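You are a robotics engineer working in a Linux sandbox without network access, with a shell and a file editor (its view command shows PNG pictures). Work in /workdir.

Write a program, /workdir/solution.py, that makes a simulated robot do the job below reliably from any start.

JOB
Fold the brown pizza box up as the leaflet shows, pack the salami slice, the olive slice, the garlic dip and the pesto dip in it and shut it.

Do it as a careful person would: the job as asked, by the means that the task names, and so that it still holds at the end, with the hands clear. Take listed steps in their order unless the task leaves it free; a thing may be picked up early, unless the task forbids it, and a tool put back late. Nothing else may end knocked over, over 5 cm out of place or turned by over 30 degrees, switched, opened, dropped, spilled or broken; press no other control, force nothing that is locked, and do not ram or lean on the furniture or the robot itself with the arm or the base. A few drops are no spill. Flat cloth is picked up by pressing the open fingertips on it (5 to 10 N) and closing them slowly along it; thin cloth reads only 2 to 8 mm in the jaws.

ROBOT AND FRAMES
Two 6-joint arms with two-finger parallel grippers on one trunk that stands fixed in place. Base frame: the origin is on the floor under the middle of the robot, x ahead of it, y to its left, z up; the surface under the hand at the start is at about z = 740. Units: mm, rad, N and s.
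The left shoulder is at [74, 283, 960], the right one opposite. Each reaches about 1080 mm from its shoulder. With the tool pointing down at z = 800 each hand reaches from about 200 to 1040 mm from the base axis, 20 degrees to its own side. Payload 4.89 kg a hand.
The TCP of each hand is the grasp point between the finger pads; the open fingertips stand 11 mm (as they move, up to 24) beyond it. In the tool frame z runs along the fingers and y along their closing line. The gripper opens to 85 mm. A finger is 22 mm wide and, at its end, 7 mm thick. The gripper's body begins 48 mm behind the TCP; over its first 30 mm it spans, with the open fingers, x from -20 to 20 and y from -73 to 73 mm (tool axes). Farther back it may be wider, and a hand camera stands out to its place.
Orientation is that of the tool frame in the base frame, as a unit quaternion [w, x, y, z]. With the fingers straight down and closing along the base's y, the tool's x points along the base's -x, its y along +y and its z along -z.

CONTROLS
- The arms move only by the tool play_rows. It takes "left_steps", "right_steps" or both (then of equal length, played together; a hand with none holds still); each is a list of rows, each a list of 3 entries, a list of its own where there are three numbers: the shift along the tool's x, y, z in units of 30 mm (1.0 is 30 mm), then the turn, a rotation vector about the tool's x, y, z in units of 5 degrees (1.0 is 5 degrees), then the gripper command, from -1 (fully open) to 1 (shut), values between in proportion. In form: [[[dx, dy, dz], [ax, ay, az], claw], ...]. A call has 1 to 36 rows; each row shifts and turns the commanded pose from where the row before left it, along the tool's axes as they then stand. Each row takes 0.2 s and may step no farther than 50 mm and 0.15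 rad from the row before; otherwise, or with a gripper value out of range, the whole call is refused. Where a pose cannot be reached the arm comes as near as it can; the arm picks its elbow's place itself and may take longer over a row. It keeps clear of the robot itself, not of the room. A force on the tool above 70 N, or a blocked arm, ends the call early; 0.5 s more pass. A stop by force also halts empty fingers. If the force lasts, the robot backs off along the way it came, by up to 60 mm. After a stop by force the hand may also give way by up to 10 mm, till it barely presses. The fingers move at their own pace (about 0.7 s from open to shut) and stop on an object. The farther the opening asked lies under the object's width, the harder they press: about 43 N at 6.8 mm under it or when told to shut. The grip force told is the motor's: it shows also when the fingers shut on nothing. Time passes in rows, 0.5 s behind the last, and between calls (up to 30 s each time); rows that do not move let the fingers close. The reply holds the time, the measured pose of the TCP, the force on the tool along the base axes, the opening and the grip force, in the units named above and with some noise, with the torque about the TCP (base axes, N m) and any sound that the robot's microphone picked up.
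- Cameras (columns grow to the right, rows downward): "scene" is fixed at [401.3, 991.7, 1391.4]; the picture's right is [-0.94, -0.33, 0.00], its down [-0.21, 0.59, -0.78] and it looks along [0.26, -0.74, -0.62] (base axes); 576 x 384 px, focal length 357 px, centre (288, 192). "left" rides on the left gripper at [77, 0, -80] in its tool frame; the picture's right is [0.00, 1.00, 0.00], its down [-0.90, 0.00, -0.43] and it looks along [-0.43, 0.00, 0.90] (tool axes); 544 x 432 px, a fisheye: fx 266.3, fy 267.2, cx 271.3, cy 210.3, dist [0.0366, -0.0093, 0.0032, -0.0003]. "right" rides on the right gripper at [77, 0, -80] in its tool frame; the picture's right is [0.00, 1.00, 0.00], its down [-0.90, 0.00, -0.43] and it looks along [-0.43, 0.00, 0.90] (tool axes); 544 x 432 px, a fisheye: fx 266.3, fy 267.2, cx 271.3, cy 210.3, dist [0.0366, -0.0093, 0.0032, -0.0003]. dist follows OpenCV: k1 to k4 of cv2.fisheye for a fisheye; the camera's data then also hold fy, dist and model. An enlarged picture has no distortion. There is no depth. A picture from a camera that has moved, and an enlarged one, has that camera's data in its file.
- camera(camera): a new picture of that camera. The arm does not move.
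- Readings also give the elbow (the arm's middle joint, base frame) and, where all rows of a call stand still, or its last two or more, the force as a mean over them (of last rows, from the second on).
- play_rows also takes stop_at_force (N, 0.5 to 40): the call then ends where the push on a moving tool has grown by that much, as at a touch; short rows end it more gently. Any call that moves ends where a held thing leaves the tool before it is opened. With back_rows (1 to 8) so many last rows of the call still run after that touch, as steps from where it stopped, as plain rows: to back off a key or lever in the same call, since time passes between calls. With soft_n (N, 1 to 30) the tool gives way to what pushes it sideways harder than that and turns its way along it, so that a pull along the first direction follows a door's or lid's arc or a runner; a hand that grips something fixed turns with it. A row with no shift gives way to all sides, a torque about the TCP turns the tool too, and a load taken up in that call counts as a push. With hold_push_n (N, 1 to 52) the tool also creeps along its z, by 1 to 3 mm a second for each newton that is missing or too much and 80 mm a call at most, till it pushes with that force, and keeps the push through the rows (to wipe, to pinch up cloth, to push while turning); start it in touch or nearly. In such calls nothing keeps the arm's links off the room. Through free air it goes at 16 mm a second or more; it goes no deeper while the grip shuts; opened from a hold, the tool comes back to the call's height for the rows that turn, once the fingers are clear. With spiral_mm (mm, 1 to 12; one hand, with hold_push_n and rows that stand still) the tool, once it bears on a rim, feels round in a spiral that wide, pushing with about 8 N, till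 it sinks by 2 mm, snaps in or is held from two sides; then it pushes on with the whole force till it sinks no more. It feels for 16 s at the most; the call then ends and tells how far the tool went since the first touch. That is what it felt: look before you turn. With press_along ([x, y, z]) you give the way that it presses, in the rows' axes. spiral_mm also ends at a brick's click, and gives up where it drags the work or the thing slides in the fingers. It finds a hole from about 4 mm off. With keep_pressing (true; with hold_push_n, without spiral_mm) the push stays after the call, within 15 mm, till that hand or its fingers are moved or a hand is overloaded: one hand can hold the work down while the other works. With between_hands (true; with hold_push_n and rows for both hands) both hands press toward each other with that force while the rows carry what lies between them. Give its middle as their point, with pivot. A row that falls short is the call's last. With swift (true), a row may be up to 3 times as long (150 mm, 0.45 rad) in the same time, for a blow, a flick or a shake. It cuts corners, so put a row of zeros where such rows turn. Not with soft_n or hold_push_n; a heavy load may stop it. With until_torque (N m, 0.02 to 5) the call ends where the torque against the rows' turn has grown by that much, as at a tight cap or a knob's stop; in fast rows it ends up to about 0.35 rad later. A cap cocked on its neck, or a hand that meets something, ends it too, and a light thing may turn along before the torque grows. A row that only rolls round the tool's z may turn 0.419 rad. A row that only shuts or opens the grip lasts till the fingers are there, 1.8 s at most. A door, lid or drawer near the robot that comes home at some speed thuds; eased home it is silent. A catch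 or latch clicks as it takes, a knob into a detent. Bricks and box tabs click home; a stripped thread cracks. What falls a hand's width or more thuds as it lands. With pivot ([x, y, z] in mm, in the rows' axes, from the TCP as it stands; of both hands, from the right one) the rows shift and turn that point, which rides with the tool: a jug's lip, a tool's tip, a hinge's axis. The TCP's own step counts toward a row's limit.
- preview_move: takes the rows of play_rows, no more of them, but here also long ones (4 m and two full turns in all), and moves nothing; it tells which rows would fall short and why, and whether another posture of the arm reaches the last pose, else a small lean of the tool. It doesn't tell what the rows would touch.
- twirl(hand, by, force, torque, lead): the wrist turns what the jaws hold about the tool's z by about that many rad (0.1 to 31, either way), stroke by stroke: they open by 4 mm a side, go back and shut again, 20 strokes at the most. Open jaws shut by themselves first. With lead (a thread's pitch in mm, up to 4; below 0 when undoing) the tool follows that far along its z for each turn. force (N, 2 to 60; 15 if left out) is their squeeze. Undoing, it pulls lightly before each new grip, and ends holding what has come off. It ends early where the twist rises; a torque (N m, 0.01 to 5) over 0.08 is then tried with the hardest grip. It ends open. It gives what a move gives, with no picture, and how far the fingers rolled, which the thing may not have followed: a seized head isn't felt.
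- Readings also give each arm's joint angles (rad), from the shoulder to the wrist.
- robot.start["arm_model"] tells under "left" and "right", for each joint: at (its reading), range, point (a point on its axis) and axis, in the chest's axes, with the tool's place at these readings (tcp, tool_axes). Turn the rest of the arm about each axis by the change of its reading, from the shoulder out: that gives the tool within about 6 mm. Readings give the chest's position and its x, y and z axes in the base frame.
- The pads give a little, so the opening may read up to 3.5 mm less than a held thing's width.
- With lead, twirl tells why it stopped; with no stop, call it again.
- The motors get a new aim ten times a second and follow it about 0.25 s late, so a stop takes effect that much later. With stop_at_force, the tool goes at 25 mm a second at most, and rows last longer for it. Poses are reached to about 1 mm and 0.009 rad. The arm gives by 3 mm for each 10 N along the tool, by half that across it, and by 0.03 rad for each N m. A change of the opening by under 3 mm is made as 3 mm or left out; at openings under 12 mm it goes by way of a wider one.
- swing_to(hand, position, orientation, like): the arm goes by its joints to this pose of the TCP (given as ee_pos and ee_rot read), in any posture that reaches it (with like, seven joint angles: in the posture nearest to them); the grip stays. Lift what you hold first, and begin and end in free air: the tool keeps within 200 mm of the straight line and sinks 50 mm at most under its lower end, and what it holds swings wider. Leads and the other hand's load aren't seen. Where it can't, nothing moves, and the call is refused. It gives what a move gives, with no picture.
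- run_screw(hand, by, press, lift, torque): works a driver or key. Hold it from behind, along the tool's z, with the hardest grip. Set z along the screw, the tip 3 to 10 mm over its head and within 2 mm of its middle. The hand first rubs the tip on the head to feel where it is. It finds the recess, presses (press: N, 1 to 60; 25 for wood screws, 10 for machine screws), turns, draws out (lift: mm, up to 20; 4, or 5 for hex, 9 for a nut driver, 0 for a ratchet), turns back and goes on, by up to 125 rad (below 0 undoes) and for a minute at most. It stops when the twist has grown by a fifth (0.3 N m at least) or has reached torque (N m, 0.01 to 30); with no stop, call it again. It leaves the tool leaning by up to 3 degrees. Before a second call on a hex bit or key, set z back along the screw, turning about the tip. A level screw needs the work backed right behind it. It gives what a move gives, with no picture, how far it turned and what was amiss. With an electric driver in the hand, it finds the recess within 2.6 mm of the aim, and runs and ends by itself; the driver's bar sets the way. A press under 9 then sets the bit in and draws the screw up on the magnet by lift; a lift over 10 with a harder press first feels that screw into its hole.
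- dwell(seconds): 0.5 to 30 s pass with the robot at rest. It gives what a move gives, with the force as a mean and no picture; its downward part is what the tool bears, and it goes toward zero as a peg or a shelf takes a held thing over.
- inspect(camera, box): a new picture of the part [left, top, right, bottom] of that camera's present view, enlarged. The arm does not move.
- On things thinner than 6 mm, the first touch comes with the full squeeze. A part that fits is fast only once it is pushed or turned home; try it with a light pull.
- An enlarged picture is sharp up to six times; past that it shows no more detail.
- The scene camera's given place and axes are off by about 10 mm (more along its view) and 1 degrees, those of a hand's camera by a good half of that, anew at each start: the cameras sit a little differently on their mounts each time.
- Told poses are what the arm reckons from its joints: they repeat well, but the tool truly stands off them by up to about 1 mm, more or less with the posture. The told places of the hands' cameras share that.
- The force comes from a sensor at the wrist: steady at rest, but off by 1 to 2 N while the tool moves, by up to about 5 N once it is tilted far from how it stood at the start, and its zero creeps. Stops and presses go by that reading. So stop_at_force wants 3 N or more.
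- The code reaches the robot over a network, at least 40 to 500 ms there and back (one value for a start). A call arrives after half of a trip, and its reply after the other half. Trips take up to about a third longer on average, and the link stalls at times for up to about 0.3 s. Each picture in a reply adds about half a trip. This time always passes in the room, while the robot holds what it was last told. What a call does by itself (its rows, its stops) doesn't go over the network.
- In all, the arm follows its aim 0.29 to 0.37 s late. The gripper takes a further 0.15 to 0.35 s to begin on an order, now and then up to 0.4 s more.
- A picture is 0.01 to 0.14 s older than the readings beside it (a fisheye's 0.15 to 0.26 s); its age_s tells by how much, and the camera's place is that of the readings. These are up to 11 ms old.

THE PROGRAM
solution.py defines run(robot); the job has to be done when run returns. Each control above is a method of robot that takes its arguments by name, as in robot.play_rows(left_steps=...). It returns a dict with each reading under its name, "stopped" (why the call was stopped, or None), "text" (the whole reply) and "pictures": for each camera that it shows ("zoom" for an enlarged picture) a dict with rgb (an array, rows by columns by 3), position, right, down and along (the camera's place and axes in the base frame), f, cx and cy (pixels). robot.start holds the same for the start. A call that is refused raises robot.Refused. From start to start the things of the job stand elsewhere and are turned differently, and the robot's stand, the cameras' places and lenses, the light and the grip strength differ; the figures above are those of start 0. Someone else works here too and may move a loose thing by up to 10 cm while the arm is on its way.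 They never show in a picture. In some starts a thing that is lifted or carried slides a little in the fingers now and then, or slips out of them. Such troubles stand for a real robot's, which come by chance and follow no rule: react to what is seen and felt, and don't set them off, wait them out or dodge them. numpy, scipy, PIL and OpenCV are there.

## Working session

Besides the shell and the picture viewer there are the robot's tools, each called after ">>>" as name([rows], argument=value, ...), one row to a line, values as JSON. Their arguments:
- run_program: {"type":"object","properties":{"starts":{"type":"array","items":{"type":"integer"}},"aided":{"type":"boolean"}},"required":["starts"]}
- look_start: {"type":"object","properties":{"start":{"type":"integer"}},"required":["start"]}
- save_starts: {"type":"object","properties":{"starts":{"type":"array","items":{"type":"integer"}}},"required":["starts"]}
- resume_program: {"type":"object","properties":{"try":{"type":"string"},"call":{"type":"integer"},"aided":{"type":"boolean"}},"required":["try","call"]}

Start 0 reads:
time: 0.0
left_ee_pos: [571.8, 337.7, 1003.1]
left_ee_rot: [0.001, -0.001, 1.0, 0.0]
left_contact_force: [0.0, 0.0, 0.0]
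left_torque: [0.0, 0.0, 0.0]
left_opening: 85.2
left_grasp_force: 0.0
left_joint angles: [-0.103, 0.08, 0.0, 1.852, 1.932, 1.571, -0.099]
left_elbow: [94.0, 416.1, 1383.9]
right_ee_pos: [720.5, -251.0, 985.2]
right_ee_rot: [0.0, 0.0, 1.0, 0.0]
right_contact_force: [0.0, 0.0, 0.0]
right_torque: [0.0, 0.0, 0.0]
right_opening: 85.2
right_grasp_force: 0.1
right_joint angles: [0.052, 0.471, 0.0, 1.388, 1.859, 1.571, 0.052]
right_elbow: [252.0, -403.1, 1339.0]
chest position: [-0.1, -0.1, 960.0]
chest axes: [[1.0, 0.0, 0.0], [0.0, 1.0, 0.0], [0.0, 0.0, 1.0]]
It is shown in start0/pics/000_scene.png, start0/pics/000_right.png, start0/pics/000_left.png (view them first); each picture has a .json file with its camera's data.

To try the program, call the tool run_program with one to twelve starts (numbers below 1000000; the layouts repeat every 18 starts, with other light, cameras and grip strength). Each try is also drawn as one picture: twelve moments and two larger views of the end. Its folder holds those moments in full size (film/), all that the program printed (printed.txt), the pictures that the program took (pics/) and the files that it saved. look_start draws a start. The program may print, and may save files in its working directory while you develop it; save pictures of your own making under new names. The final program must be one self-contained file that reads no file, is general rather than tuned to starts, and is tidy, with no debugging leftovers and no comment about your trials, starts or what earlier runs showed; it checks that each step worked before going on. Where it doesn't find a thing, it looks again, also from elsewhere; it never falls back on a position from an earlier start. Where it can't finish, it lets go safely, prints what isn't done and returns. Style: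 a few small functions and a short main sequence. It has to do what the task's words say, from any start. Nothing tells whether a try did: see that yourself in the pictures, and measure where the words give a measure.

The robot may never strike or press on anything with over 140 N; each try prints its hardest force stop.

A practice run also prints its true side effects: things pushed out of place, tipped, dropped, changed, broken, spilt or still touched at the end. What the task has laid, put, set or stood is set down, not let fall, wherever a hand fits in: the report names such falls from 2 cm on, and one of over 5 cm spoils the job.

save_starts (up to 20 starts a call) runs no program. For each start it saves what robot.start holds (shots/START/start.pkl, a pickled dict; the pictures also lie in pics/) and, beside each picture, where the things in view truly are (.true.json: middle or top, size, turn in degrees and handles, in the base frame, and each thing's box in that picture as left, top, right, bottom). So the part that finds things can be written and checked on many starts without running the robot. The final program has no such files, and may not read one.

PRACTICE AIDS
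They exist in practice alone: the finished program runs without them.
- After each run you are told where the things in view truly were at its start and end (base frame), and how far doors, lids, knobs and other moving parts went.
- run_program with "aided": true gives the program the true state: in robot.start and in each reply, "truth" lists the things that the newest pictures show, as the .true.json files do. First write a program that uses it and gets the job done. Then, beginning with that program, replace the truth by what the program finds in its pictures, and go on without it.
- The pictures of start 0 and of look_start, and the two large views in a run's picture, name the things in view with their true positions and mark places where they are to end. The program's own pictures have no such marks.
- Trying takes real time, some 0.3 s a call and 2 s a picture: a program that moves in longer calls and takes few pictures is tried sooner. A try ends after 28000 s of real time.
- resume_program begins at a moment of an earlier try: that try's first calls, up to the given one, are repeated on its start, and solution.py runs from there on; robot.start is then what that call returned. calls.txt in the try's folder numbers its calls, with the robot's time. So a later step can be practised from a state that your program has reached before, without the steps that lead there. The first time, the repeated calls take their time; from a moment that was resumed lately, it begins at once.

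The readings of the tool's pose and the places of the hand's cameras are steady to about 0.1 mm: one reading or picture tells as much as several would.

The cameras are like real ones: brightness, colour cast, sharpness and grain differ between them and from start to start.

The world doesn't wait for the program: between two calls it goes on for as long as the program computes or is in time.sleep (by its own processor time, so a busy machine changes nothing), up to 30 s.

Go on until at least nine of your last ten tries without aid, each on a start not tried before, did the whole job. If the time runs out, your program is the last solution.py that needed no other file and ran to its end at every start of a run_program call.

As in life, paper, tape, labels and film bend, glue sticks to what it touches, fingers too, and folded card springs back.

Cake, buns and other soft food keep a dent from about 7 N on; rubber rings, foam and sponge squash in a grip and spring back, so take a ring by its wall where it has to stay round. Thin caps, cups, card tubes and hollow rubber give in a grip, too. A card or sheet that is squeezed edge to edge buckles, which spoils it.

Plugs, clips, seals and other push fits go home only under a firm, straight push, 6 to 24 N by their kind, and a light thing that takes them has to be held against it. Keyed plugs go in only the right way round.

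```bash
cd /workdir; ls -laR . | head -50; cat start0/pics/*.json; nproc; free -g; python3 -c "import cv2, scipy, numpy; print(cv2.__version__, scipy.__version__, numpy.__version__)"
```

```text
.:
total 16
drwxr-xr-x  4 agent agent 4096 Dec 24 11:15 .
drwxr-xr-x 22 root  root  4096 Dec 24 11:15 ..
drwxr-xr-x  2 agent agent 4096 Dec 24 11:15 pics
drwxr-xr-x  3 agent agent 4096 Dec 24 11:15 start0

./pics:
total 8
drwxr-xr-x 2 agent agent 4096 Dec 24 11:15 .
drwxr-xr-x 4 agent agent 4096 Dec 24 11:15 ..

./start0:
total 12
drwxr-xr-x 3 agent agent 4096 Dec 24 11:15 .
drwxr-xr-x 4 agent agent 4096 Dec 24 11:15 ..
drwxr-xr-x 2 agent agent 4096 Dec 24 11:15 pics

./start0/pics:
total 1008
drwxr-xr-x 2 agent agent   4096 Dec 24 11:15 .
drwxr-xr-x 3 agent agent   4096 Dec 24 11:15 ..
-rw-r--r-- 1 agent agent    272 Jan  1  1970 000_left.json
-rw-r--r-- 1 agent agent 334910 Jan  1  1970 000_left.png
-rw-r--r-- 1 agent agent    273 Jan  1  1970 000_right.json
-rw-r--r-- 1 agent agent 316966 Jan  1  1970 000_right.png
-rw-r--r-- 1 agent agent    197 Jan  1  1970 000_scene.json
-rw-r--r-- 1 agent agent 352543 Jan  1  1970 000_scene.png
{"position": [494.7, 337.7, 1084.0], "right": [-0.0006, 1.0, -0.0008], "down": [0.9018, 0.0008, 0.4322], "along": [0.4322, -0.0004, -0.9018], "f": 266.3, "cx": 271.3, "cy": 210.3, "fy": 267.2, "dist": [0.0366, -0.0093, 0.0032, -0.0003], "model": "fisheye", "age_s": 0.249}{"position": [644.2, -251.3, 1066.1], "right": [0.0013, 1.0, -0.0006], "down": [0.9022, -0.0009, 0.4314], "along": [0.4314, -0.0011, -0.9022], "f": 266.3, "cx": 271.3, "cy": 210.3, "fy": 267.2, "dist": [0.0366, -0.0093, 0.0032, -0.0003], "model": "fisheye", "age_s": 0.182}{"position": [401.3, 991.7, 1391.4], "right": [-0.9424, -0.3346, 0.0], "down": [-0.2086, 0.5876, -0.7818], "along":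 [0.2616, -0.7367, -0.6236], "f": 357.3, "cx": 288.0, "cy": 192.0, "age_s": 0.091}2
               total        used        free      shared  buff/cache   available
Mem:               3           0           3           0           0           3
Swap:              0           0           0
4.12.0 1.16.1 2.3.5
```

View /workdir/start0/pics/000_scene.png

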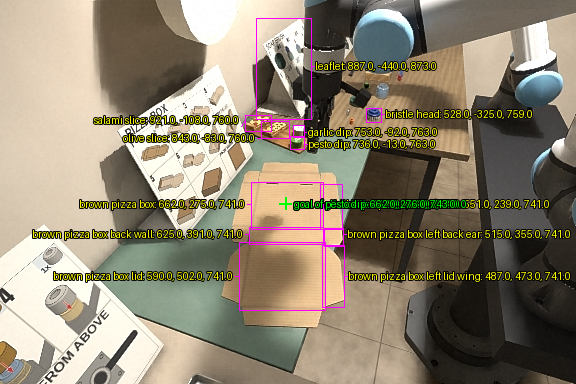

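View /workdir/start0/pics/000_right.png

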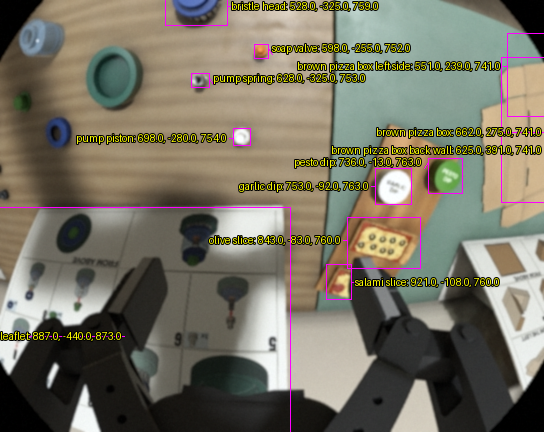

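View /workdir/start0/pics/000_left.png

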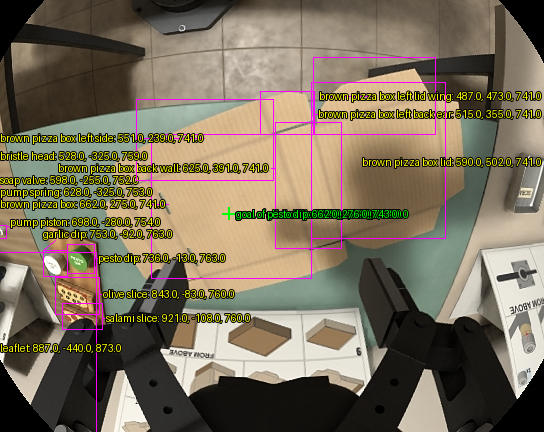

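>>> save_starts(starts=[0,1,2,3,4,5,6,7,8,9,10,11,12,13,14,15,16,17])

```text
shots/0: start.pkl, pics/000_scene.true.json, pics/000_right.true.json, pics/000_left.true.json
shots/1: start.pkl, pics/000_scene.true.json, pics/000_right.true.json, pics/000_left.true.json
shots/2: start.pkl, pics/000_scene.true.json, pics/000_right.true.json, pics/000_left.true.json
shots/3: start.pkl, pics/000_scene.true.json, pics/000_right.true.json, pics/000_left.true.json
shots/4: start.pkl, pics/000_scene.true.json, pics/000_right.true.json, pics/000_left.true.json
shots/5: start.pkl, pics/000_scene.true.json, pics/000_right.true.json, pics/000_left.true.json
shots/6: start.pkl, pics/000_scene.true.json, pics/000_right.true.json, pics/000_left.true.json
shots/7: start.pkl, pics/000_scene.true.json, pics/000_right.true.json, pics/000_left.true.json
shots/8: start.pkl, pics/000_scene.true.json, pics/000_right.true.json, pics/000_left.true.json
shots/9: start.pkl, pics/000_scene.true.json, pics/000_right.true.json, pics/000_left.true.json
shots/10: start.pkl, pics/000_scene.true.json, pics/000_right.true.json, pics/000_left.true.json
shots/11: start.pkl, pics/000_scene.true.json, pics/000_right.true.json, pics/000_left.true.json
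shots/12: start.pkl, pics/000_scene.true.json, pics/000_right.true.json, pics/000_left.true.json
shots/13: start.pkl, pics/000_scene.true.json, pics/000_right.true.json, pics/000_left.true.json
shots/14: start.pkl, pics/000_scene.true.json, pics/000_right.true.json, pics/000_left.true.json
shots/15: start.pkl, pics/000_scene.true.json, pics/000_right.true.json, pics/000_left.true.json
shots/16: start.pkl, pics/000_scene.true.json, pics/000_right.true.json, pics/000_left.true.json
shots/17: start.pkl, pics/000_scene.true.json, pics/000_right.true.json, pics/000_left.true.json
```

```bash
cd /workdir; ls shots/0 shots/0/pics; cat shots/0/pics/000_scene.true.json; echo; cat shots/0/pics/000_left.true.json; echo; python3 -c "
import pickle
d=pickle.load(open('shots/0/start.pkl','rb'))
for k,v in d.items():
    if k=='pictures':
        for c,p in v.items(): print(c,{a:(b if a!='rgb' else b.shape) for a,b in p.items()})
    else: print(k,v)
"
```

```text
shots/0:
pics
start.pkl

shots/0/pics:
000_left.json
000_left.png
000_left.true.json
000_right.json
000_right.png
000_right.true.json
000_scene.json
000_scene.png
000_scene.true.json
{"time_s": 0.0, "things": [{"name": "brown pizza box", "centre": [662.0, 275.0, 741.0], "size": [183.0, 193.0, 3.0], "yaw": 18.0, "tilt": 0, "foot_top_z": [740.0, 743.0], "box": [251, 182, 323, 229]}, {"name": "salami slice", "centre": [921.0, -108.0, 760.0], "size": [100.0, 50.0, 21.0], "yaw": 73.0, "tilt": 0, "foot_top_z": [750.0, 771.0], "box": [245, 115, 271, 131]}, {"name": "brown pizza box inside", "top": [662.0, 276.0, 743.0], "size": [156.0, 156.0], "yaw": 18.0}, {"name": "olive slice", "centre": [843.0, -83.0, 760.0], "size": [100.0, 50.0, 21.0], "yaw": 73.0, "tilt": 0, "foot_top_z": [750.0, 771.0], "box": [261, 121, 289, 138]}, {"name":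 "garlic dip", "centre": [753.0, -92.0, 763.0], "size": [44.0, 44.0, 27.0], "yaw": 73.0, "tilt": 0, "foot_top_z": [750.0, 777.0], "box": [293, 125, 304, 137]}, {"name": "pesto dip", "centre": [736.0, -13.0, 763.0], "size": [44.0, 44.0, 27.0], "yaw": 73.0, "tilt": 0, "foot_top_z": [750.0, 777.0], "box": [290, 136, 304, 149]}, {"name": "pump piston", "centre": [698.0, -280.0, 754.0], "size": [19.0, 19.0, 28.0], "yaw": -90.0, "tilt": 0, "foot_top_z": [740.0, 768.0]}, {"name": "pump spring", "centre": [628.0, -325.0, 753.0], "size": [14.0, 14.0, 26.0], "yaw": -90.0, "tilt": 0, "foot_top_z": [740.0, 766.0]}, {"name": "soap valve", "centre": [598.0, -255.0, 752.0], "size": [15.0, 15.0, 25.0], "yaw": -90.0, "tilt": 0, "foot_top_z": [740.0, 765.0]}, {"name": "brown pizza box left back ear", "centre": [515.0, 355.0, 741.0], "handles": [[518.0, 378.0, 741.0]], "moves": "turns", "axis": [0.95, 0.3, 0.0], "pivot": [522.0, 328.0, 741.0], "now": 0.0, "shut_open": [90.0, 0.0], "box": [324, 228, 343, 246]}, {"name": "brown pizza box back wall", "centre": [625.0, 391.0, 741.0], "moves": "turns", "axis": [0.95, 0.3, 0.0], "pivot": [633.0, 367.0, 741.0], "now": -0.0, "shut_open": [90.0, 0.0], "box": [249, 227, 323, 244]}, {"name": "brown pizza box left side", "centre": [551.0, 239.0, 741.0], "moves": "turns", "axis": [-0.3, 0.95, 0.0], "pivot": [575.0, 247.0, 741.0], "now": 0.0, "shut_open": [90.0, 0.0], "box": [320, 184, 342, 229]}, {"name": "leaflet", "centre": [887.0, -440.0, 873.0], "size": [420.0, 193.0, 265.0], "yaw": -90.0, "tilt": 0, "foot_top_z": [740.0, 1005.0], "box": [256, 18, 311, 119]}, {"name": "brown pizza box left lid wing", "centre": [487.0, 473.0, 741.0], "handles": [[470.0, 479.0, 741.0]], "moves": "turns", "axis": [-0.3, 0.95, 0.0], "pivot": [507.0, 475.0, 741.0], "now":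 0.0, "shut_open": [90.0, 0.0], "box": [322, 245, 344, 307]}, {"name": "bristle head", "centre": [528.0, -325.0, 759.0], "size": [54.0, 54.0, 38.0], "yaw": -90.0, "tilt": 0, "foot_top_z": [740.0, 778.0], "box": [366, 108, 381, 122]}, {"name": "brown pizza box lid", "centre": [590.0, 502.0, 741.0], "moves": "turns", "axis": [0.95, 0.3, 0.0], "pivot": [618.0, 414.0, 741.0], "now": 0.0, "shut_open": [90.0, 0.0], "box": [239, 242, 325, 310]}]}
{"time_s": 0.0, "things": [{"name": "brown pizza box", "centre": [662.0, 275.0, 741.0], "size": [183.0, 193.0, 3.0], "yaw": 18.0, "tilt": 0, "foot_top_z": [740.0, 743.0], "box": [151, 134, 311, 278]}, {"name": "salami slice", "centre": [921.0, -108.0, 760.0], "size": [100.0, 50.0, 21.0], "yaw": 73.0, "tilt": 0, "foot_top_z": [750.0, 771.0], "box": [62, 303, 102, 329]}, {"name": "brown pizza box inside", "top": [662.0, 276.0, 743.0], "size": [156.0, 156.0], "yaw": 18.0}, {"name": "olive slice", "centre": [843.0, -83.0, 760.0], "size": [100.0, 50.0, 21.0], "yaw": 73.0, "tilt": 0, "foot_top_z": [750.0, 771.0], "box": [55, 277, 99, 314]}, {"name": "garlic dip", "centre": [753.0, -92.0, 763.0], "size": [44.0, 44.0, 27.0], "yaw": 73.0, "tilt": 0, "foot_top_z": [750.0, 777.0], "box": [43, 250, 67, 276]}, {"name": "pesto dip", "centre": [736.0, -13.0, 763.0], "size": [44.0, 44.0, 27.0], "yaw": 73.0, "tilt": 0, "foot_top_z": [750.0, 777.0], "box": [67, 244, 94, 273]}, {"name": "pump piston", "centre": [698.0, -280.0, 754.0], "size": [19.0, 19.0, 28.0], "yaw": -90.0, "tilt": 0, "foot_top_z": [740.0, 768.0], "box": [-6, 225, 6, 238]}, {"name": "pump spring", "centre": [628.0, -325.0, 753.0], "size": [14.0, 14.0, 26.0], "yaw": -90.0, "tilt": 0, "foot_top_z": [740.0, 766.0], "box": [-25, 199, -14, 209]}, {"name": "soap valve", "centre": [598.0, -255.0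, 752.0], "size": [15.0, 15.0, 25.0], "yaw": -90.0, "tilt": 0, "foot_top_z": [740.0, 765.0], "box": [-15, 185, -4, 194]}, {"name": "brown pizza box left back ear", "centre": [515.0, 355.0, 741.0], "handles": [[518.0, 378.0, 741.0]], "moves": "turns", "axis": [0.95, 0.3, 0.0], "pivot": [522.0, 328.0, 741.0], "now": 0.0, "shut_open": [90.0, 0.0], "box": [260, 91, 314, 134]}, {"name": "brown pizza box back wall", "centre": [625.0, 391.0, 741.0], "moves": "turns", "axis": [0.95, 0.3, 0.0], "pivot": [633.0, 367.0, 741.0], "now": -0.0, "shut_open": [90.0, 0.0], "box": [275, 122, 341, 248]}, {"name": "brown pizza box left side", "centre": [551.0, 239.0, 741.0], "moves": "turns", "axis": [-0.3, 0.95, 0.0], "pivot": [575.0, 247.0, 741.0], "now": 0.0, "shut_open": [90.0, 0.0], "box": [136, 99, 273, 180]}, {"name": "leaflet", "centre": [887.0, -440.0, 873.0], "size": [420.0, 193.0, 265.0], "yaw": -90.0, "tilt": 0, "foot_top_z": [740.0, 1005.0], "box": [-40, 252, 96, 439]}, {"name": "brown pizza box left lid wing", "centre": [487.0, 473.0, 741.0], "handles": [[470.0, 479.0, 741.0]], "moves": "turns", "axis": [-0.3, 0.95, 0.0], "pivot": [507.0, 475.0, 741.0], "now": 0.0, "shut_open": [90.0, 0.0], "box": [313, 57, 435, 134]}, {"name": "bristle head", "centre": [528.0, -325.0, 759.0], "size": [54.0, 54.0, 38.0], "yaw": -90.0, "tilt": 0, "foot_top_z": [740.0, 778.0], "box": [-41, 146, -20, 177]}, {"name": "brown pizza box lid", "centre": [590.0, 502.0, 741.0], "moves": "turns", "axis": [0.95, 0.3, 0.0], "pivot": [618.0, 414.0, 741.0], "now": 0.0, "shut_open": [90.0, 0.0], "box": [311, 82, 445, 238]}]}
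stopped None
text time: 0.0
left_ee_pos: [571.8, 337.7, 1003.1]
left_ee_rot: [0.001, -0.001, 1.0, 0.0]
left_contact_force: [0.0, 0.0, 0.0]
left_torque: [0.0, 0.0, 0.0]
left_opening: 85.2
left_grasp_force: 0.0
left_joint angles: [-0.103, 0.08, 0.0, 1.852, 1.932, 1.571, -0.099]
left_elbow: [94.0, 416.1, 1383.9]
right_ee_pos: [720.5, -251.0, 985.2]
right_ee_rot: [0.0, 0.0, 1.0, 0.0]
right_contact_force: [0.0, 0.0, 0.0]
right_torque: [0.0, 0.0, 0.0]
right_opening: 85.2
right_grasp_force: 0.1
right_joint angles: [0.052, 0.471, 0.0, 1.388, 1.859, 1.571, 0.052]
right_elbow: [252.0, -403.1, 1339.0]
chest position: [-0.1, -0.1, 960.0]
chest axes: [[1.0, 0.0, 0.0], [0.0, 1.0, 0.0], [0.0, 0.0, 1.0]]
time 0.0
left_ee_pos [571.8, 337.7, 1003.1]
left_ee_rot [0.001, -0.001, 1.0, 0.0]
left_contact_force [0.0, 0.0, 0.0]
left_torque [0.0, 0.0, 0.0]
left_opening 85.2
left_grasp_force 0.0
left_joint angles [-0.103, 0.08, 0.0, 1.852, 1.932, 1.571, -0.099]
left_elbow [94.0, 416.1, 1383.9]
right_ee_pos [720.5, -251.0, 985.2]
right_ee_rot [0.0, 0.0, 1.0, 0.0]
right_contact_force [0.0, 0.0, 0.0]
right_torque [0.0, 0.0, 0.0]
right_opening 85.2
right_grasp_force 0.1
right_joint angles [0.052, 0.471, 0.0, 1.388, 1.859, 1.571, 0.052]
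right_elbow [252.0, -403.1, 1339.0]
chest position [-0.1, -0.1, 960.0]
chest axes [[1.0, 0.0, 0.0], [0.0, 1.0, 0.0], [0.0, 0.0, 1.0]]
scene {'position': array([ 401.3,  991.7, 1391.4]), 'right': array([-0.9424, -0.3346,  0.    ]), 'down': array([-0.2086,  0.5876, -0.7818]), 'along': array([ 0.2616, -0.7367, -0.6236]), 'f': 357.3, 'cx': 288.0, 'cy': 192.0, 'age_s': 0.091, 'rgb': (384, 576, 3)}
right {'position': array([ 644.2, -251.3, 1066.1]), 'right': array([ 1.3e-03,  1.0e+00, -6.0e-04]), 'down': array([ 9.022e-01, -9.000e-04,  4.314e-01]), 'along': array([ 0.4314, -0.0011, -0.9022]), 'f': 266.3, 'cx': 271.3, 'cy': 210.3, 'fy': 267.2, 'dist': array([ 0.0366, -0.0093,  0.0032, -0.0003]), 'model': 'fisheye', 'age_s': 0.182, 'rgb': (432, 544, 3)}
left {'position': array([ 494.7,  337.7, 1084. ]), 'right': array([-6.e-04,  1.e+00, -8.e-04]), 'down': array([9.018e-01, 8.000e-04, 4.322e-01]), 'along': array([ 4.322e-01, -4.000e-04, -9.018e-01]), 'f': 266.3, 'cx': 271.3, 'cy': 210.3, 'fy': 267.2, 'dist': array([ 0.0366, -0.0093,  0.0032, -0.0003]), 'model': 'fisheye', 'age_s': 0.249, 'rgb': (432, 544, 3)}
arm_model {'left': {'at': [-0.10228, 0.07976, 0.0, 1.85232, 1.93278, 1.57045, -0.10036], 'range': [[-2.96706, 2.96706], [-1.65806, 1.95477], [0.0, 0.0], [0.03491, 2.86234], [-1.15192, 4.76475], [-2.96706, 2.96706], [-3.05433, 3.05433]], 'point': [[60.0, 420.0, 0.0], [74.1, 282.7, 0.0], [74.1, 282.7, 0.0], [94.4, 416.5, 423.7], [459.2, 454.0, 285.1], [472.1, 327.6, 285.1], [571.7, 337.8, 185.2]], 'axis': [[0.0, 0.0, -1.0], [-0.1022, 0.9948, 0.0], [0.0, 0.0, 0.0], [-0.1022, 0.9948, 0.0], [0.1022, -0.9948, 0.0], [0.9948, 0.1022, 0.0008], [-0.0009, 0.0003, 1.0]], 'slides': [False, False, False, False, False, False, False], 'tcp': [571.8, 337.8, 43.2], 'tool_axes': [[-1.0, -0.002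, -0.0009], [-0.002, 1.0, -0.0003], [0.0009, -0.0003, -1.0]]}, 'right': {'at': [0.05288, 0.47089, 0.0, 1.38823, 1.85912, 1.5708, 0.05288], 'range': [[-2.96706, 2.96706], [-1.65806, 1.95477], [0.0, 0.0], [0.03491, 2.86234], [-1.15192, 4.76475], [-2.96706, 2.96706], [-3.05433, 3.05433]], 'point': [[60.0, -420.0, 0.0], [52.7, -282.2, 0.0], [52.7, -282.2, 0.0], [252.2, -402.8, 378.7], [627.5, -383.0, 267.3], [620.8, -256.2, 267.3], [720.7, -250.9, 167.3]], 'axis': [[0.0, 0.0, 1.0], [-0.0528, 0.9986, 0.0], [0.0, 0.0, 0.0], [-0.0528, 0.9986, 0.0], [0.0528, -0.9986, 0.0], [-0.9986, -0.0528, 0.0], [0.0, 0.0, -1.0]], 'slides': [False, False, False, False, False, False, False], 'tcp': [720.6, -250.9, 25.2], 'tool_axes': [[-1.0, 0.0001, 0.0], [0.0001, 1.0, 0.0], [0.0, 0.0, -1.0]]}}
```

```bash
cd /workdir; mkdir -p dev; cat > dev/sheet.py <<'E'
import pickle, numpy as np, cv2, json
from PIL import Image
for cam in ['scene','left','right']:
  for part in range(2):
    ims=[pickle.load(open(f'shots/{s}/start.pkl','rb'))['pictures'][cam]['rgb'] for s in range(part*9,part*9+9)]
    Image.fromarray(np.vstack([np.hstack(ims[i*3:i*3+3]) for i in range(3)])).save(f'dev/sheet_{cam}{part}.png')
for s in range(18):
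    d=pickle.load(open(f'shots/{s}/start.pkl','rb'))
    T={}
    for cam in ['scene','left','right']:
        for t in json.load(open(f'shots/{s}/pics/000_{cam}.true.json'))['things']: T[t['name']]=t
    print(s, d['left_ee_pos'], d['right_ee_pos'], d['pictures']['scene']['position'])
    for n,t in T.items():
        if 'size' in t and 'centre' in t: print('    ',n,t['centre'],t['size'],t['yaw'])
        elif 'axis' in t and s<3: print('    ',n,t['centre'],t['pivot'],t['axis'])
E
python3 dev/sheet.py
```

```text
0 [571.8, 337.7, 1003.1] [720.5, -251.0, 985.2] [ 401.3  991.7 1391.4]
     brown pizza box [662.0, 275.0, 741.0] [183.0, 193.0, 3.0] 18.0
     salami slice [921.0, -108.0, 760.0] [100.0, 50.0, 21.0] 73.0
     olive slice [843.0, -83.0, 760.0] [100.0, 50.0, 21.0] 73.0
     garlic dip [753.0, -92.0, 763.0] [44.0, 44.0, 27.0] 73.0
     pesto dip [736.0, -13.0, 763.0] [44.0, 44.0, 27.0] 73.0
     pump piston [698.0, -280.0, 754.0] [19.0, 19.0, 28.0] -90.0
     pump spring [628.0, -325.0, 753.0] [14.0, 14.0, 26.0] -90.0
     soap valve [598.0, -255.0, 752.0] [15.0, 15.0, 25.0] -90.0
     brown pizza box left back ear [515.0, 355.0, 741.0] [522.0, 328.0, 741.0] [0.95, 0.3, 0.0]
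     brown pizza box back wall [625.0, 391.0, 741.0] [633.0, 367.0, 741.0] [0.95, 0.3, 0.0]
     brown pizza box left side [551.0, 239.0, 741.0] [575.0, 247.0, 741.0] [-0.3, 0.95, 0.0]
     leaflet [887.0, -440.0, 873.0] [420.0, 193.0, 265.0] -90.0
     brown pizza box left lid wing [487.0, 473.0, 741.0] [507.0, 475.0, 741.0] [-0.3, 0.95, 0.0]
     bristle head [528.0, -325.0, 759.0] [54.0, 54.0, 38.0] -90.0
     brown pizza box lid [590.0, 502.0, 741.0] [618.0, 414.0, 741.0] [0.95, 0.3, 0.0]
1 [646.3, 207.1, 984.4] [669.3, -348.4, 1048.8] [ 427.   779.5 1371.8]
     brown pizza box [809.0, 128.0, 741.0] [183.0, 193.0, 3.0] 2.0
     salami slice [739.0, -165.0, 760.0] [100.0, 50.0, 21.0] -96.0
     olive slice [821.0, -174.0, 760.0] [100.0, 50.0, 21.0] -96.0
     garlic dip [907.0, -148.0, 763.0] [44.0, 44.0, 27.0] -96.0
     pesto dip [939.0, -222.0, 763.0] [44.0, 44.0, 27.0] -96.0
     brown pizza box left back ear [689.0, 245.0, 741.0] [689.0, 217.0, 741.0] [1.0, 0.03, 0.0]
     brown pizza box left side [693.0, 124.0, 741.0] [718.0, 125.0, 741.0] [-0.03, 1.0, 0.0]
     brown pizza box back wall [805.0, 249.0, 741.0] [806.0, 224.0, 741.0] [1.0, 0.03, 0.0]
     brown pizza box left lid wing [695.0, 366.0, 741.0] [715.0, 363.0, 741.0] [-0.03, 1.0, 0.0]
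     soap valve [748.0, -405.0, 752.0] [15.0, 15.0, 25.0] -90.0
     bristle head [678.0, -475.0, 759.0] [54.0, 54.0, 38.0] -90.0
     brown pizza box left front ear [697.0, 1.0, 741.0] [695.0, 31.0, 741.0] [-1.0, -0.03, 0.0]
     brown pizza box lid [802.0, 366.0, 741.0] [804.0, 274.0, 741.0] [1.0, 0.03, 0.0]
     pump spring [778.0, -475.0, 753.0] [14.0, 14.0, 26.0] -90.0
     pump piston [848.0, -430.0, 754.0] [19.0, 19.0, 28.0] -90.0
2 [585.2, 154.1, 1000.9] [593.8, -346.3, 1065.3] [ 588.2  697.6 1548. ]
     brown pizza box [755.0, 115.0, 741.0] [183.0, 193.0, 3.0] -9.0
     salami slice [907.0, -225.0, 760.0] [100.0, 50.0, 21.0] 86.0
     olive slice [826.0, -219.0, 760.0] [100.0, 50.0, 21.0] 86.0
     garlic dip [740.0, -247.0, 763.0] [44.0, 44.0, 27.0] 86.0
     pesto dip [705.0, -175.0, 763.0] [44.0, 44.0, 27.0] 86.0
     brown pizza box left side [639.0, 134.0, 741.0] [664.0, 130.0, 741.0] [0.16, 0.99, 0.0]
     brown pizza box left back ear [659.0, 253.0, 741.0] [654.0, 226.0, 741.0] [0.99, -0.16, 0.0]
     brown pizza box left front ear [620.0, 13.0, 741.0] [624.0, 42.0, 741.0] [-0.99, 0.16, 0.0]
     brown pizza box back wall [774.0, 235.0, 741.0] [770.0, 211.0, 741.0] [0.99, -0.16, 0.0]
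     bristle head [628.0, -475.0, 759.0] [54.0, 54.0, 38.0] -90.0
     soap valve [698.0, -405.0, 752.0] [15.0, 15.0, 25.0] -90.0
     brown pizza box front wall [735.0, -5.0, 741.0] [739.0, 20.0, 741.0] [-0.99, 0.16, 0.0]
     brown pizza box wall top [731.0, -33.0, 741.0] [731.0, -30.0, 741.0] [-0.99, 0.16, 0.0]
     brown pizza box left lid wing [688.0, 371.0, 741.0] [707.0, 364.0, 741.0] [0.16, 0.99, 0.0]
     pump spring [728.0, -475.0, 753.0] [14.0, 14.0, 26.0] -90.0
3 [614.8, 185.0, 1045.7] [634.2, -333.3, 1035.4] [ 141.3  666.4 1430.4]
     brown pizza box [716.0, 199.0, 741.0] [183.0, 193.0, 3.0] 0.0
     salami slice [623.0, -218.0, 760.0] [100.0, 50.0, 21.0] -64.0
     olive slice [696.0, -182.0, 760.0] [100.0, 50.0, 21.0] -64.0
     garlic dip [755.0, -113.0, 763.0] [44.0, 44.0, 27.0] -64.0
     pesto dip [822.0, -158.0, 763.0] [44.0, 44.0, 27.0] -64.0
     soap valve [648.0, -355.0, 752.0] [15.0, 15.0, 25.0] -90.0
     bristle head [578.0, -425.0, 759.0] [54.0, 54.0, 38.0] -90.0
     pump spring [678.0, -425.0, 753.0] [14.0, 14.0, 26.0] -90.0
     pump piston [748.0, -380.0, 754.0] [19.0, 19.0, 28.0] -90.0
     serving board [712.0, -174.0, 745.0] [124.0, 270.0, 10.0] -64.0
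4 [642.6, 283.4, 1050.6] [635.9, -286.7, 998.0] [ 159.4  727.  1452.5]
     brown pizza box [730.0, 234.0, 741.0] [183.0, 193.0, 3.0] -3.0
     salami slice [834.0, -69.0, 760.0] [100.0, 50.0, 21.0] 98.0
     olive slice [753.0, -81.0, 760.0] [100.0, 50.0, 21.0] 98.0
     garlic dip [676.0, -128.0, 763.0] [44.0, 44.0, 27.0] 98.0
     pesto dip [627.0, -64.0, 763.0] [44.0, 44.0, 27.0] 98.0
     soap valve [648.0, -305.0, 752.0] [15.0, 15.0, 25.0] -90.0
     bristle head [578.0, -375.0, 759.0] [54.0, 54.0, 38.0] -90.0
     pump spring [678.0, -375.0, 753.0] [14.0, 14.0, 26.0] -90.0
     pump piston [748.0, -330.0, 754.0] [19.0, 19.0, 28.0] -90.0
     brush stand [658.0, -490.0, 751.0] [76.0, 76.0, 22.0] -90.0
     serving board [736.0, -84.0, 745.0] [124.0, 270.0, 10.0] 98.0
5 [534.3, 170.2, 1054.5] [694.0, -368.7, 1061.4] [ 418.3  634.2 1562.8]
     brown pizza box [804.0, 150.0, 741.0] [183.0, 193.0, 3.0] -6.0
     salami slice [952.0, -218.0, 760.0] [100.0, 50.0, 21.0] 77.0
     olive slice [873.0, -199.0, 760.0] [100.0, 50.0, 21.0] 77.0
     garlic dip [784.0, -215.0, 763.0] [44.0, 44.0, 27.0] 77.0
     pesto dip [760.0, -138.0, 763.0] [44.0, 44.0, 27.0] 77.0
     soap valve [748.0, -405.0, 752.0] [15.0, 15.0, 25.0] -90.0
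     bristle head [678.0, -475.0, 759.0] [54.0, 54.0, 38.0] -90.0
     pump spring [778.0, -475.0, 753.0] [14.0, 14.0, 26.0] -90.0
     pump piston [848.0, -430.0, 754.0] [19.0, 19.0, 28.0] -90.0
     brush stand [758.0, -590.0, 751.0] [76.0, 76.0, 22.0] -90.0
     serving board [855.0, -195.0, 745.0] [124.0, 270.0, 10.0] 77.0
6 [546.3, 125.6, 993.9] [517.2, -214.5, 1081.1] [ 358.4  853.3 1366.9]
     brown pizza box [700.0, 134.0, 741.0] [183.0, 193.0, 3.0] 22.0
     salami slice [847.0, -232.0, 760.0] [100.0, 50.0, 21.0] 76.0
     olive slice [767.0, -212.0, 760.0] [100.0, 50.0, 21.0] 76.0
     garlic dip [678.0, -225.0, 763.0] [44.0, 44.0, 27.0] 76.0
     pesto dip [656.0, -148.0, 763.0] [44.0, 44.0, 27.0] 76.0
7 [526.4, 191.6, 975.6] [570.3, -256.1, 976.1] [ 449.4  658.7 1642.9]
     brown pizza box [743.0, 178.0, 741.0] [183.0, 193.0, 3.0] -4.0
     salami slice [906.0, -225.0, 760.0] [100.0, 50.0, 21.0] 70.0
     olive slice [829.0, -197.0, 760.0] [100.0, 50.0, 21.0] 70.0
     garlic dip [739.0, -202.0, 763.0] [44.0, 44.0, 27.0] 70.0
     pesto dip [725.0, -123.0, 763.0] [44.0, 44.0, 27.0] 70.0
     soap valve [698.0, -355.0, 752.0] [15.0, 15.0, 25.0] -90.0
     bristle head [628.0, -425.0, 759.0] [54.0, 54.0, 38.0] -90.0
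     pump spring [728.0, -425.0, 753.0] [14.0, 14.0, 26.0] -90.0
     serving board [812.0, -191.0, 745.0] [124.0, 270.0, 10.0] 70.0
     pump piston [798.0, -380.0, 754.0] [19.0, 19.0, 28.0] -90.0
8 [595.3, 261.7, 990.6] [627.3, -254.2, 1046.6] [ 467.5  810.8 1503. ]
     brown pizza box [774.0, 219.0, 741.0] [183.0, 193.0, 3.0] 11.0
     salami slice [838.0, -121.0, 760.0] [100.0, 50.0, 21.0] -89.0
     olive slice [920.0, -119.0, 760.0] [100.0, 50.0, 21.0] -89.0
     garlic dip [1002.0, -83.0, 763.0] [44.0, 44.0, 27.0] -89.0
     pesto dip [1044.0, -152.0, 763.0] [44.0, 44.0, 27.0] -89.0
     soap valve [698.0, -305.0, 752.0] [15.0, 15.0, 25.0] -90.0
     bristle head [628.0, -375.0, 759.0] [54.0, 54.0, 38.0] -90.0
     pump spring [728.0, -375.0, 753.0] [14.0, 14.0, 26.0] -90.0
     pump piston [798.0, -330.0, 754.0] [19.0, 19.0, 28.0] -90.0
9 [683.4, 262.3, 1056.2] [699.3, -397.8, 1045.2] [ 422.3 -380.4 1636.4]
     brown pizza box [826.0, 96.0, 741.0] [183.0, 193.0, 3.0] -9.0
     salami slice [723.0, -188.0, 760.0] [100.0, 50.0, 21.0] -87.0
     olive slice [805.0, -184.0, 760.0] [100.0, 50.0, 21.0] -87.0
     garlic dip [886.0, -145.0, 763.0] [44.0, 44.0, 27.0] -87.0
     pesto dip [929.0, -213.0, 763.0] [44.0, 44.0, 27.0] -87.0
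     bristle head [678.0, -475.0, 759.0] [54.0, 54.0, 38.0] -90.0
     soap valve [748.0, -405.0, 752.0] [15.0, 15.0, 25.0] -90.0
     pump spring [778.0, -475.0, 753.0] [14.0, 14.0, 26.0] -90.0
     pump piston [848.0, -430.0, 754.0] [19.0, 19.0, 28.0] -90.0
     brush stand [758.0, -590.0, 751.0] [76.0, 76.0, 22.0] -90.0
10 [712.6, 274.7, 996.3] [521.9, -205.7, 1032.2] [ 292.1  783.9 1463.3]
     brown pizza box [634.0, 182.0, 741.0] [183.0, 193.0, 3.0] 9.0
     salami slice [797.0, -111.0, 760.0] [100.0, 50.0, 21.0] 109.0
     olive slice [719.0, -137.0, 760.0] [100.0, 50.0, 21.0] 109.0
     garlic dip [652.0, -197.0, 763.0] [44.0, 44.0, 27.0] 109.0
     pesto dip [592.0, -144.0, 763.0] [44.0, 44.0, 27.0] 109.0
     leaflet [907.0, 246.0, 885.0] [420.0, 136.0, 290.0] -88.0
     soap valve [598.0, -305.0, 752.0] [15.0, 15.0, 25.0] -90.0
     bristle head [528.0, -375.0, 759.0] [54.0, 54.0, 38.0] -90.0
11 [633.4, 174.0, 1008.6] [593.8, -262.4, 998.1] [ 454.4 -333.4 1660.1]
     brown pizza box [745.0, 134.0, 741.0] [183.0, 193.0, 3.0] 14.0
     salami slice [934.0, -213.0, 760.0] [100.0, 50.0, 21.0] 78.0
     olive slice [854.0, -195.0, 760.0] [100.0, 50.0, 21.0] 78.0
     garlic dip [766.0, -212.0, 763.0] [44.0, 44.0, 27.0] 78.0
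     pesto dip [741.0, -135.0, 763.0] [44.0, 44.0, 27.0] 78.0
     soap valve [698.0, -355.0, 752.0] [15.0, 15.0, 25.0] -90.0
     bristle head [628.0, -425.0, 759.0] [54.0, 54.0, 38.0] -90.0
     pump spring [728.0, -425.0, 753.0] [14.0, 14.0, 26.0] -90.0
     pump piston [798.0, -380.0, 754.0] [19.0, 19.0, 28.0] -90.0
12 [540.8, 377.5, 994.9] [639.9, -206.9, 999.8] [ 569.2  765.8 1679.3]
     brown pizza box [814.0, 304.0, 741.0] [183.0, 193.0, 3.0] 33.0
     salami slice [791.0, -80.0, 760.0] [100.0, 50.0, 21.0] -78.0
     olive slice [871.0, -64.0, 760.0] [100.0, 50.0, 21.0] -78.0
     garlic dip [946.0, -13.0, 763.0] [44.0, 44.0, 27.0] -78.0
     pesto dip [999.0, -74.0, 763.0] [44.0, 44.0, 27.0] -78.0
     bristle head [678.0, -325.0, 759.0] [54.0, 54.0, 38.0] -90.0
     soap valve [748.0, -255.0, 752.0] [15.0, 15.0, 25.0] -90.0
     pump spring [778.0, -325.0, 753.0] [14.0, 14.0, 26.0] -90.0
     pump piston [848.0, -280.0, 754.0] [19.0, 19.0, 28.0] -90.0
13 [596.7, 297.9, 986.2] [648.2, -334.1, 1012.2] [ 263.2 -257.4 1676.5]
     brown pizza box [695.0, 210.0, 741.0] [183.0, 193.0, 3.0] 14.0
     salami slice [739.0, -192.0, 760.0] [100.0, 50.0, 21.0] -62.0
     olive slice [812.0, -153.0, 760.0] [100.0, 50.0, 21.0] -62.0
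     garlic dip [868.0, -83.0, 763.0] [44.0, 44.0, 27.0] -62.0
     pesto dip [936.0, -126.0, 763.0] [44.0, 44.0, 27.0] -62.0
     pump spring [678.0, -375.0, 753.0] [14.0, 14.0, 26.0] -90.0
     soap valve [648.0, -305.0, 752.0] [15.0, 15.0, 25.0] -90.0
     bristle head [578.0, -375.0, 759.0] [54.0, 54.0, 38.0] -90.0
     pump piston [748.0, -330.0, 754.0] [19.0, 19.0, 28.0] -90.0
     brush stand [658.0, -490.0, 751.0] [76.0, 76.0, 22.0] -90.0
14 [635.2, 200.5, 975.9] [633.1, -382.8, 1030.8] [ 217.7  697.7 1919.7]
     brown pizza box [681.0, 118.0, 741.0] [183.0, 193.0, 3.0] 3.0
     salami slice [756.0, -167.0, 760.0] [100.0, 50.0, 21.0] 175.0
     olive slice [749.0, -249.0, 760.0] [100.0, 50.0, 21.0] 175.0
     garlic dip [776.0, -335.0, 763.0] [44.0, 44.0, 27.0] 175.0
     pesto dip [703.0, -368.0, 763.0] [44.0, 44.0, 27.0] 175.0
     soap valve [648.0, -405.0, 752.0] [15.0, 15.0, 25.0] -90.0
     bristle head [578.0, -475.0, 759.0] [54.0, 54.0, 38.0] -90.0
     pump spring [678.0, -475.0, 753.0] [14.0, 14.0, 26.0] -90.0
15 [596.1, 202.2, 1066.4] [518.4, -351.5, 1036.8] [ 562.7 -701.4 1424.9]
     brown pizza box [813.0, 68.0, 741.0] [183.0, 193.0, 3.0] 19.0
     salami slice [1025.0, -189.0, 760.0] [100.0, 50.0, 21.0] 114.0
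     olive slice [950.0, -223.0, 760.0] [100.0, 50.0, 21.0] 114.0
     garlic dip [889.0, -289.0, 763.0] [44.0, 44.0, 27.0] 114.0
     pesto dip [823.0, -242.0, 763.0] [44.0, 44.0, 27.0] 114.0
     bristle head [678.0, -475.0, 759.0] [54.0, 54.0, 38.0] -90.0
     soap valve [748.0, -405.0, 752.0] [15.0, 15.0, 25.0] -90.0
     pump spring [778.0, -475.0, 753.0] [14.0, 14.0, 26.0] -90.0
16 [593.0, 325.6, 990.8] [613.8, -148.9, 1004.4] [ 152.4 1347.4 2031.3]
     brown pizza box [747.0, 289.0, 741.0] [183.0, 193.0, 3.0] 4.0
     salami slice [700.0, -42.0, 760.0] [100.0, 50.0, 21.0] -100.0
     olive slice [781.0, -56.0, 760.0] [100.0, 50.0, 21.0] -100.0
     garlic dip [869.0, -36.0, 763.0] [44.0, 44.0, 27.0] -100.0
     pesto dip [896.0, -112.0, 763.0] [44.0, 44.0, 27.0] -100.0
     soap valve [648.0, -255.0, 752.0] [15.0, 15.0, 25.0] -90.0
     bristle head [578.0, -325.0, 759.0] [54.0, 54.0, 38.0] -90.0
     pump piston [748.0, -280.0, 754.0] [19.0, 19.0, 28.0] -90.0
     pump spring [678.0, -325.0, 753.0] [14.0, 14.0, 26.0] -90.0
     serving board [798.0, -59.0, 745.0] [124.0, 270.0, 10.0] -100.0
17 [544.0, 135.3, 998.5] [602.6, -308.9, 992.4] [ 130.8  701.8 1357.8]
     brown pizza box [636.0, 145.0, 741.0] [183.0, 193.0, 3.0] -10.0
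     salami slice [616.0, -226.0, 760.0] [100.0, 50.0, 21.0] -75.0
     olive slice [696.0, -205.0, 760.0] [100.0, 50.0, 21.0] -75.0
     garlic dip [767.0, -150.0, 763.0] [44.0, 44.0, 27.0] -75.0
     pesto dip [824.0, -207.0, 763.0] [44.0, 44.0, 27.0] -75.0
     soap valve [598.0, -405.0, 752.0] [15.0, 15.0, 25.0] -90.0
     pump piston [698.0, -430.0, 754.0] [19.0, 19.0, 28.0] -90.0
     serving board [713.0, -200.0, 745.0] [124.0, 270.0, 10.0] -75.0
     pump spring [628.0, -475.0, 753.0] [14.0, 14.0, 26.0] -90.0
     bristle head [528.0, -475.0, 759.0] [54.0, 54.0, 38.0] -90.0
```

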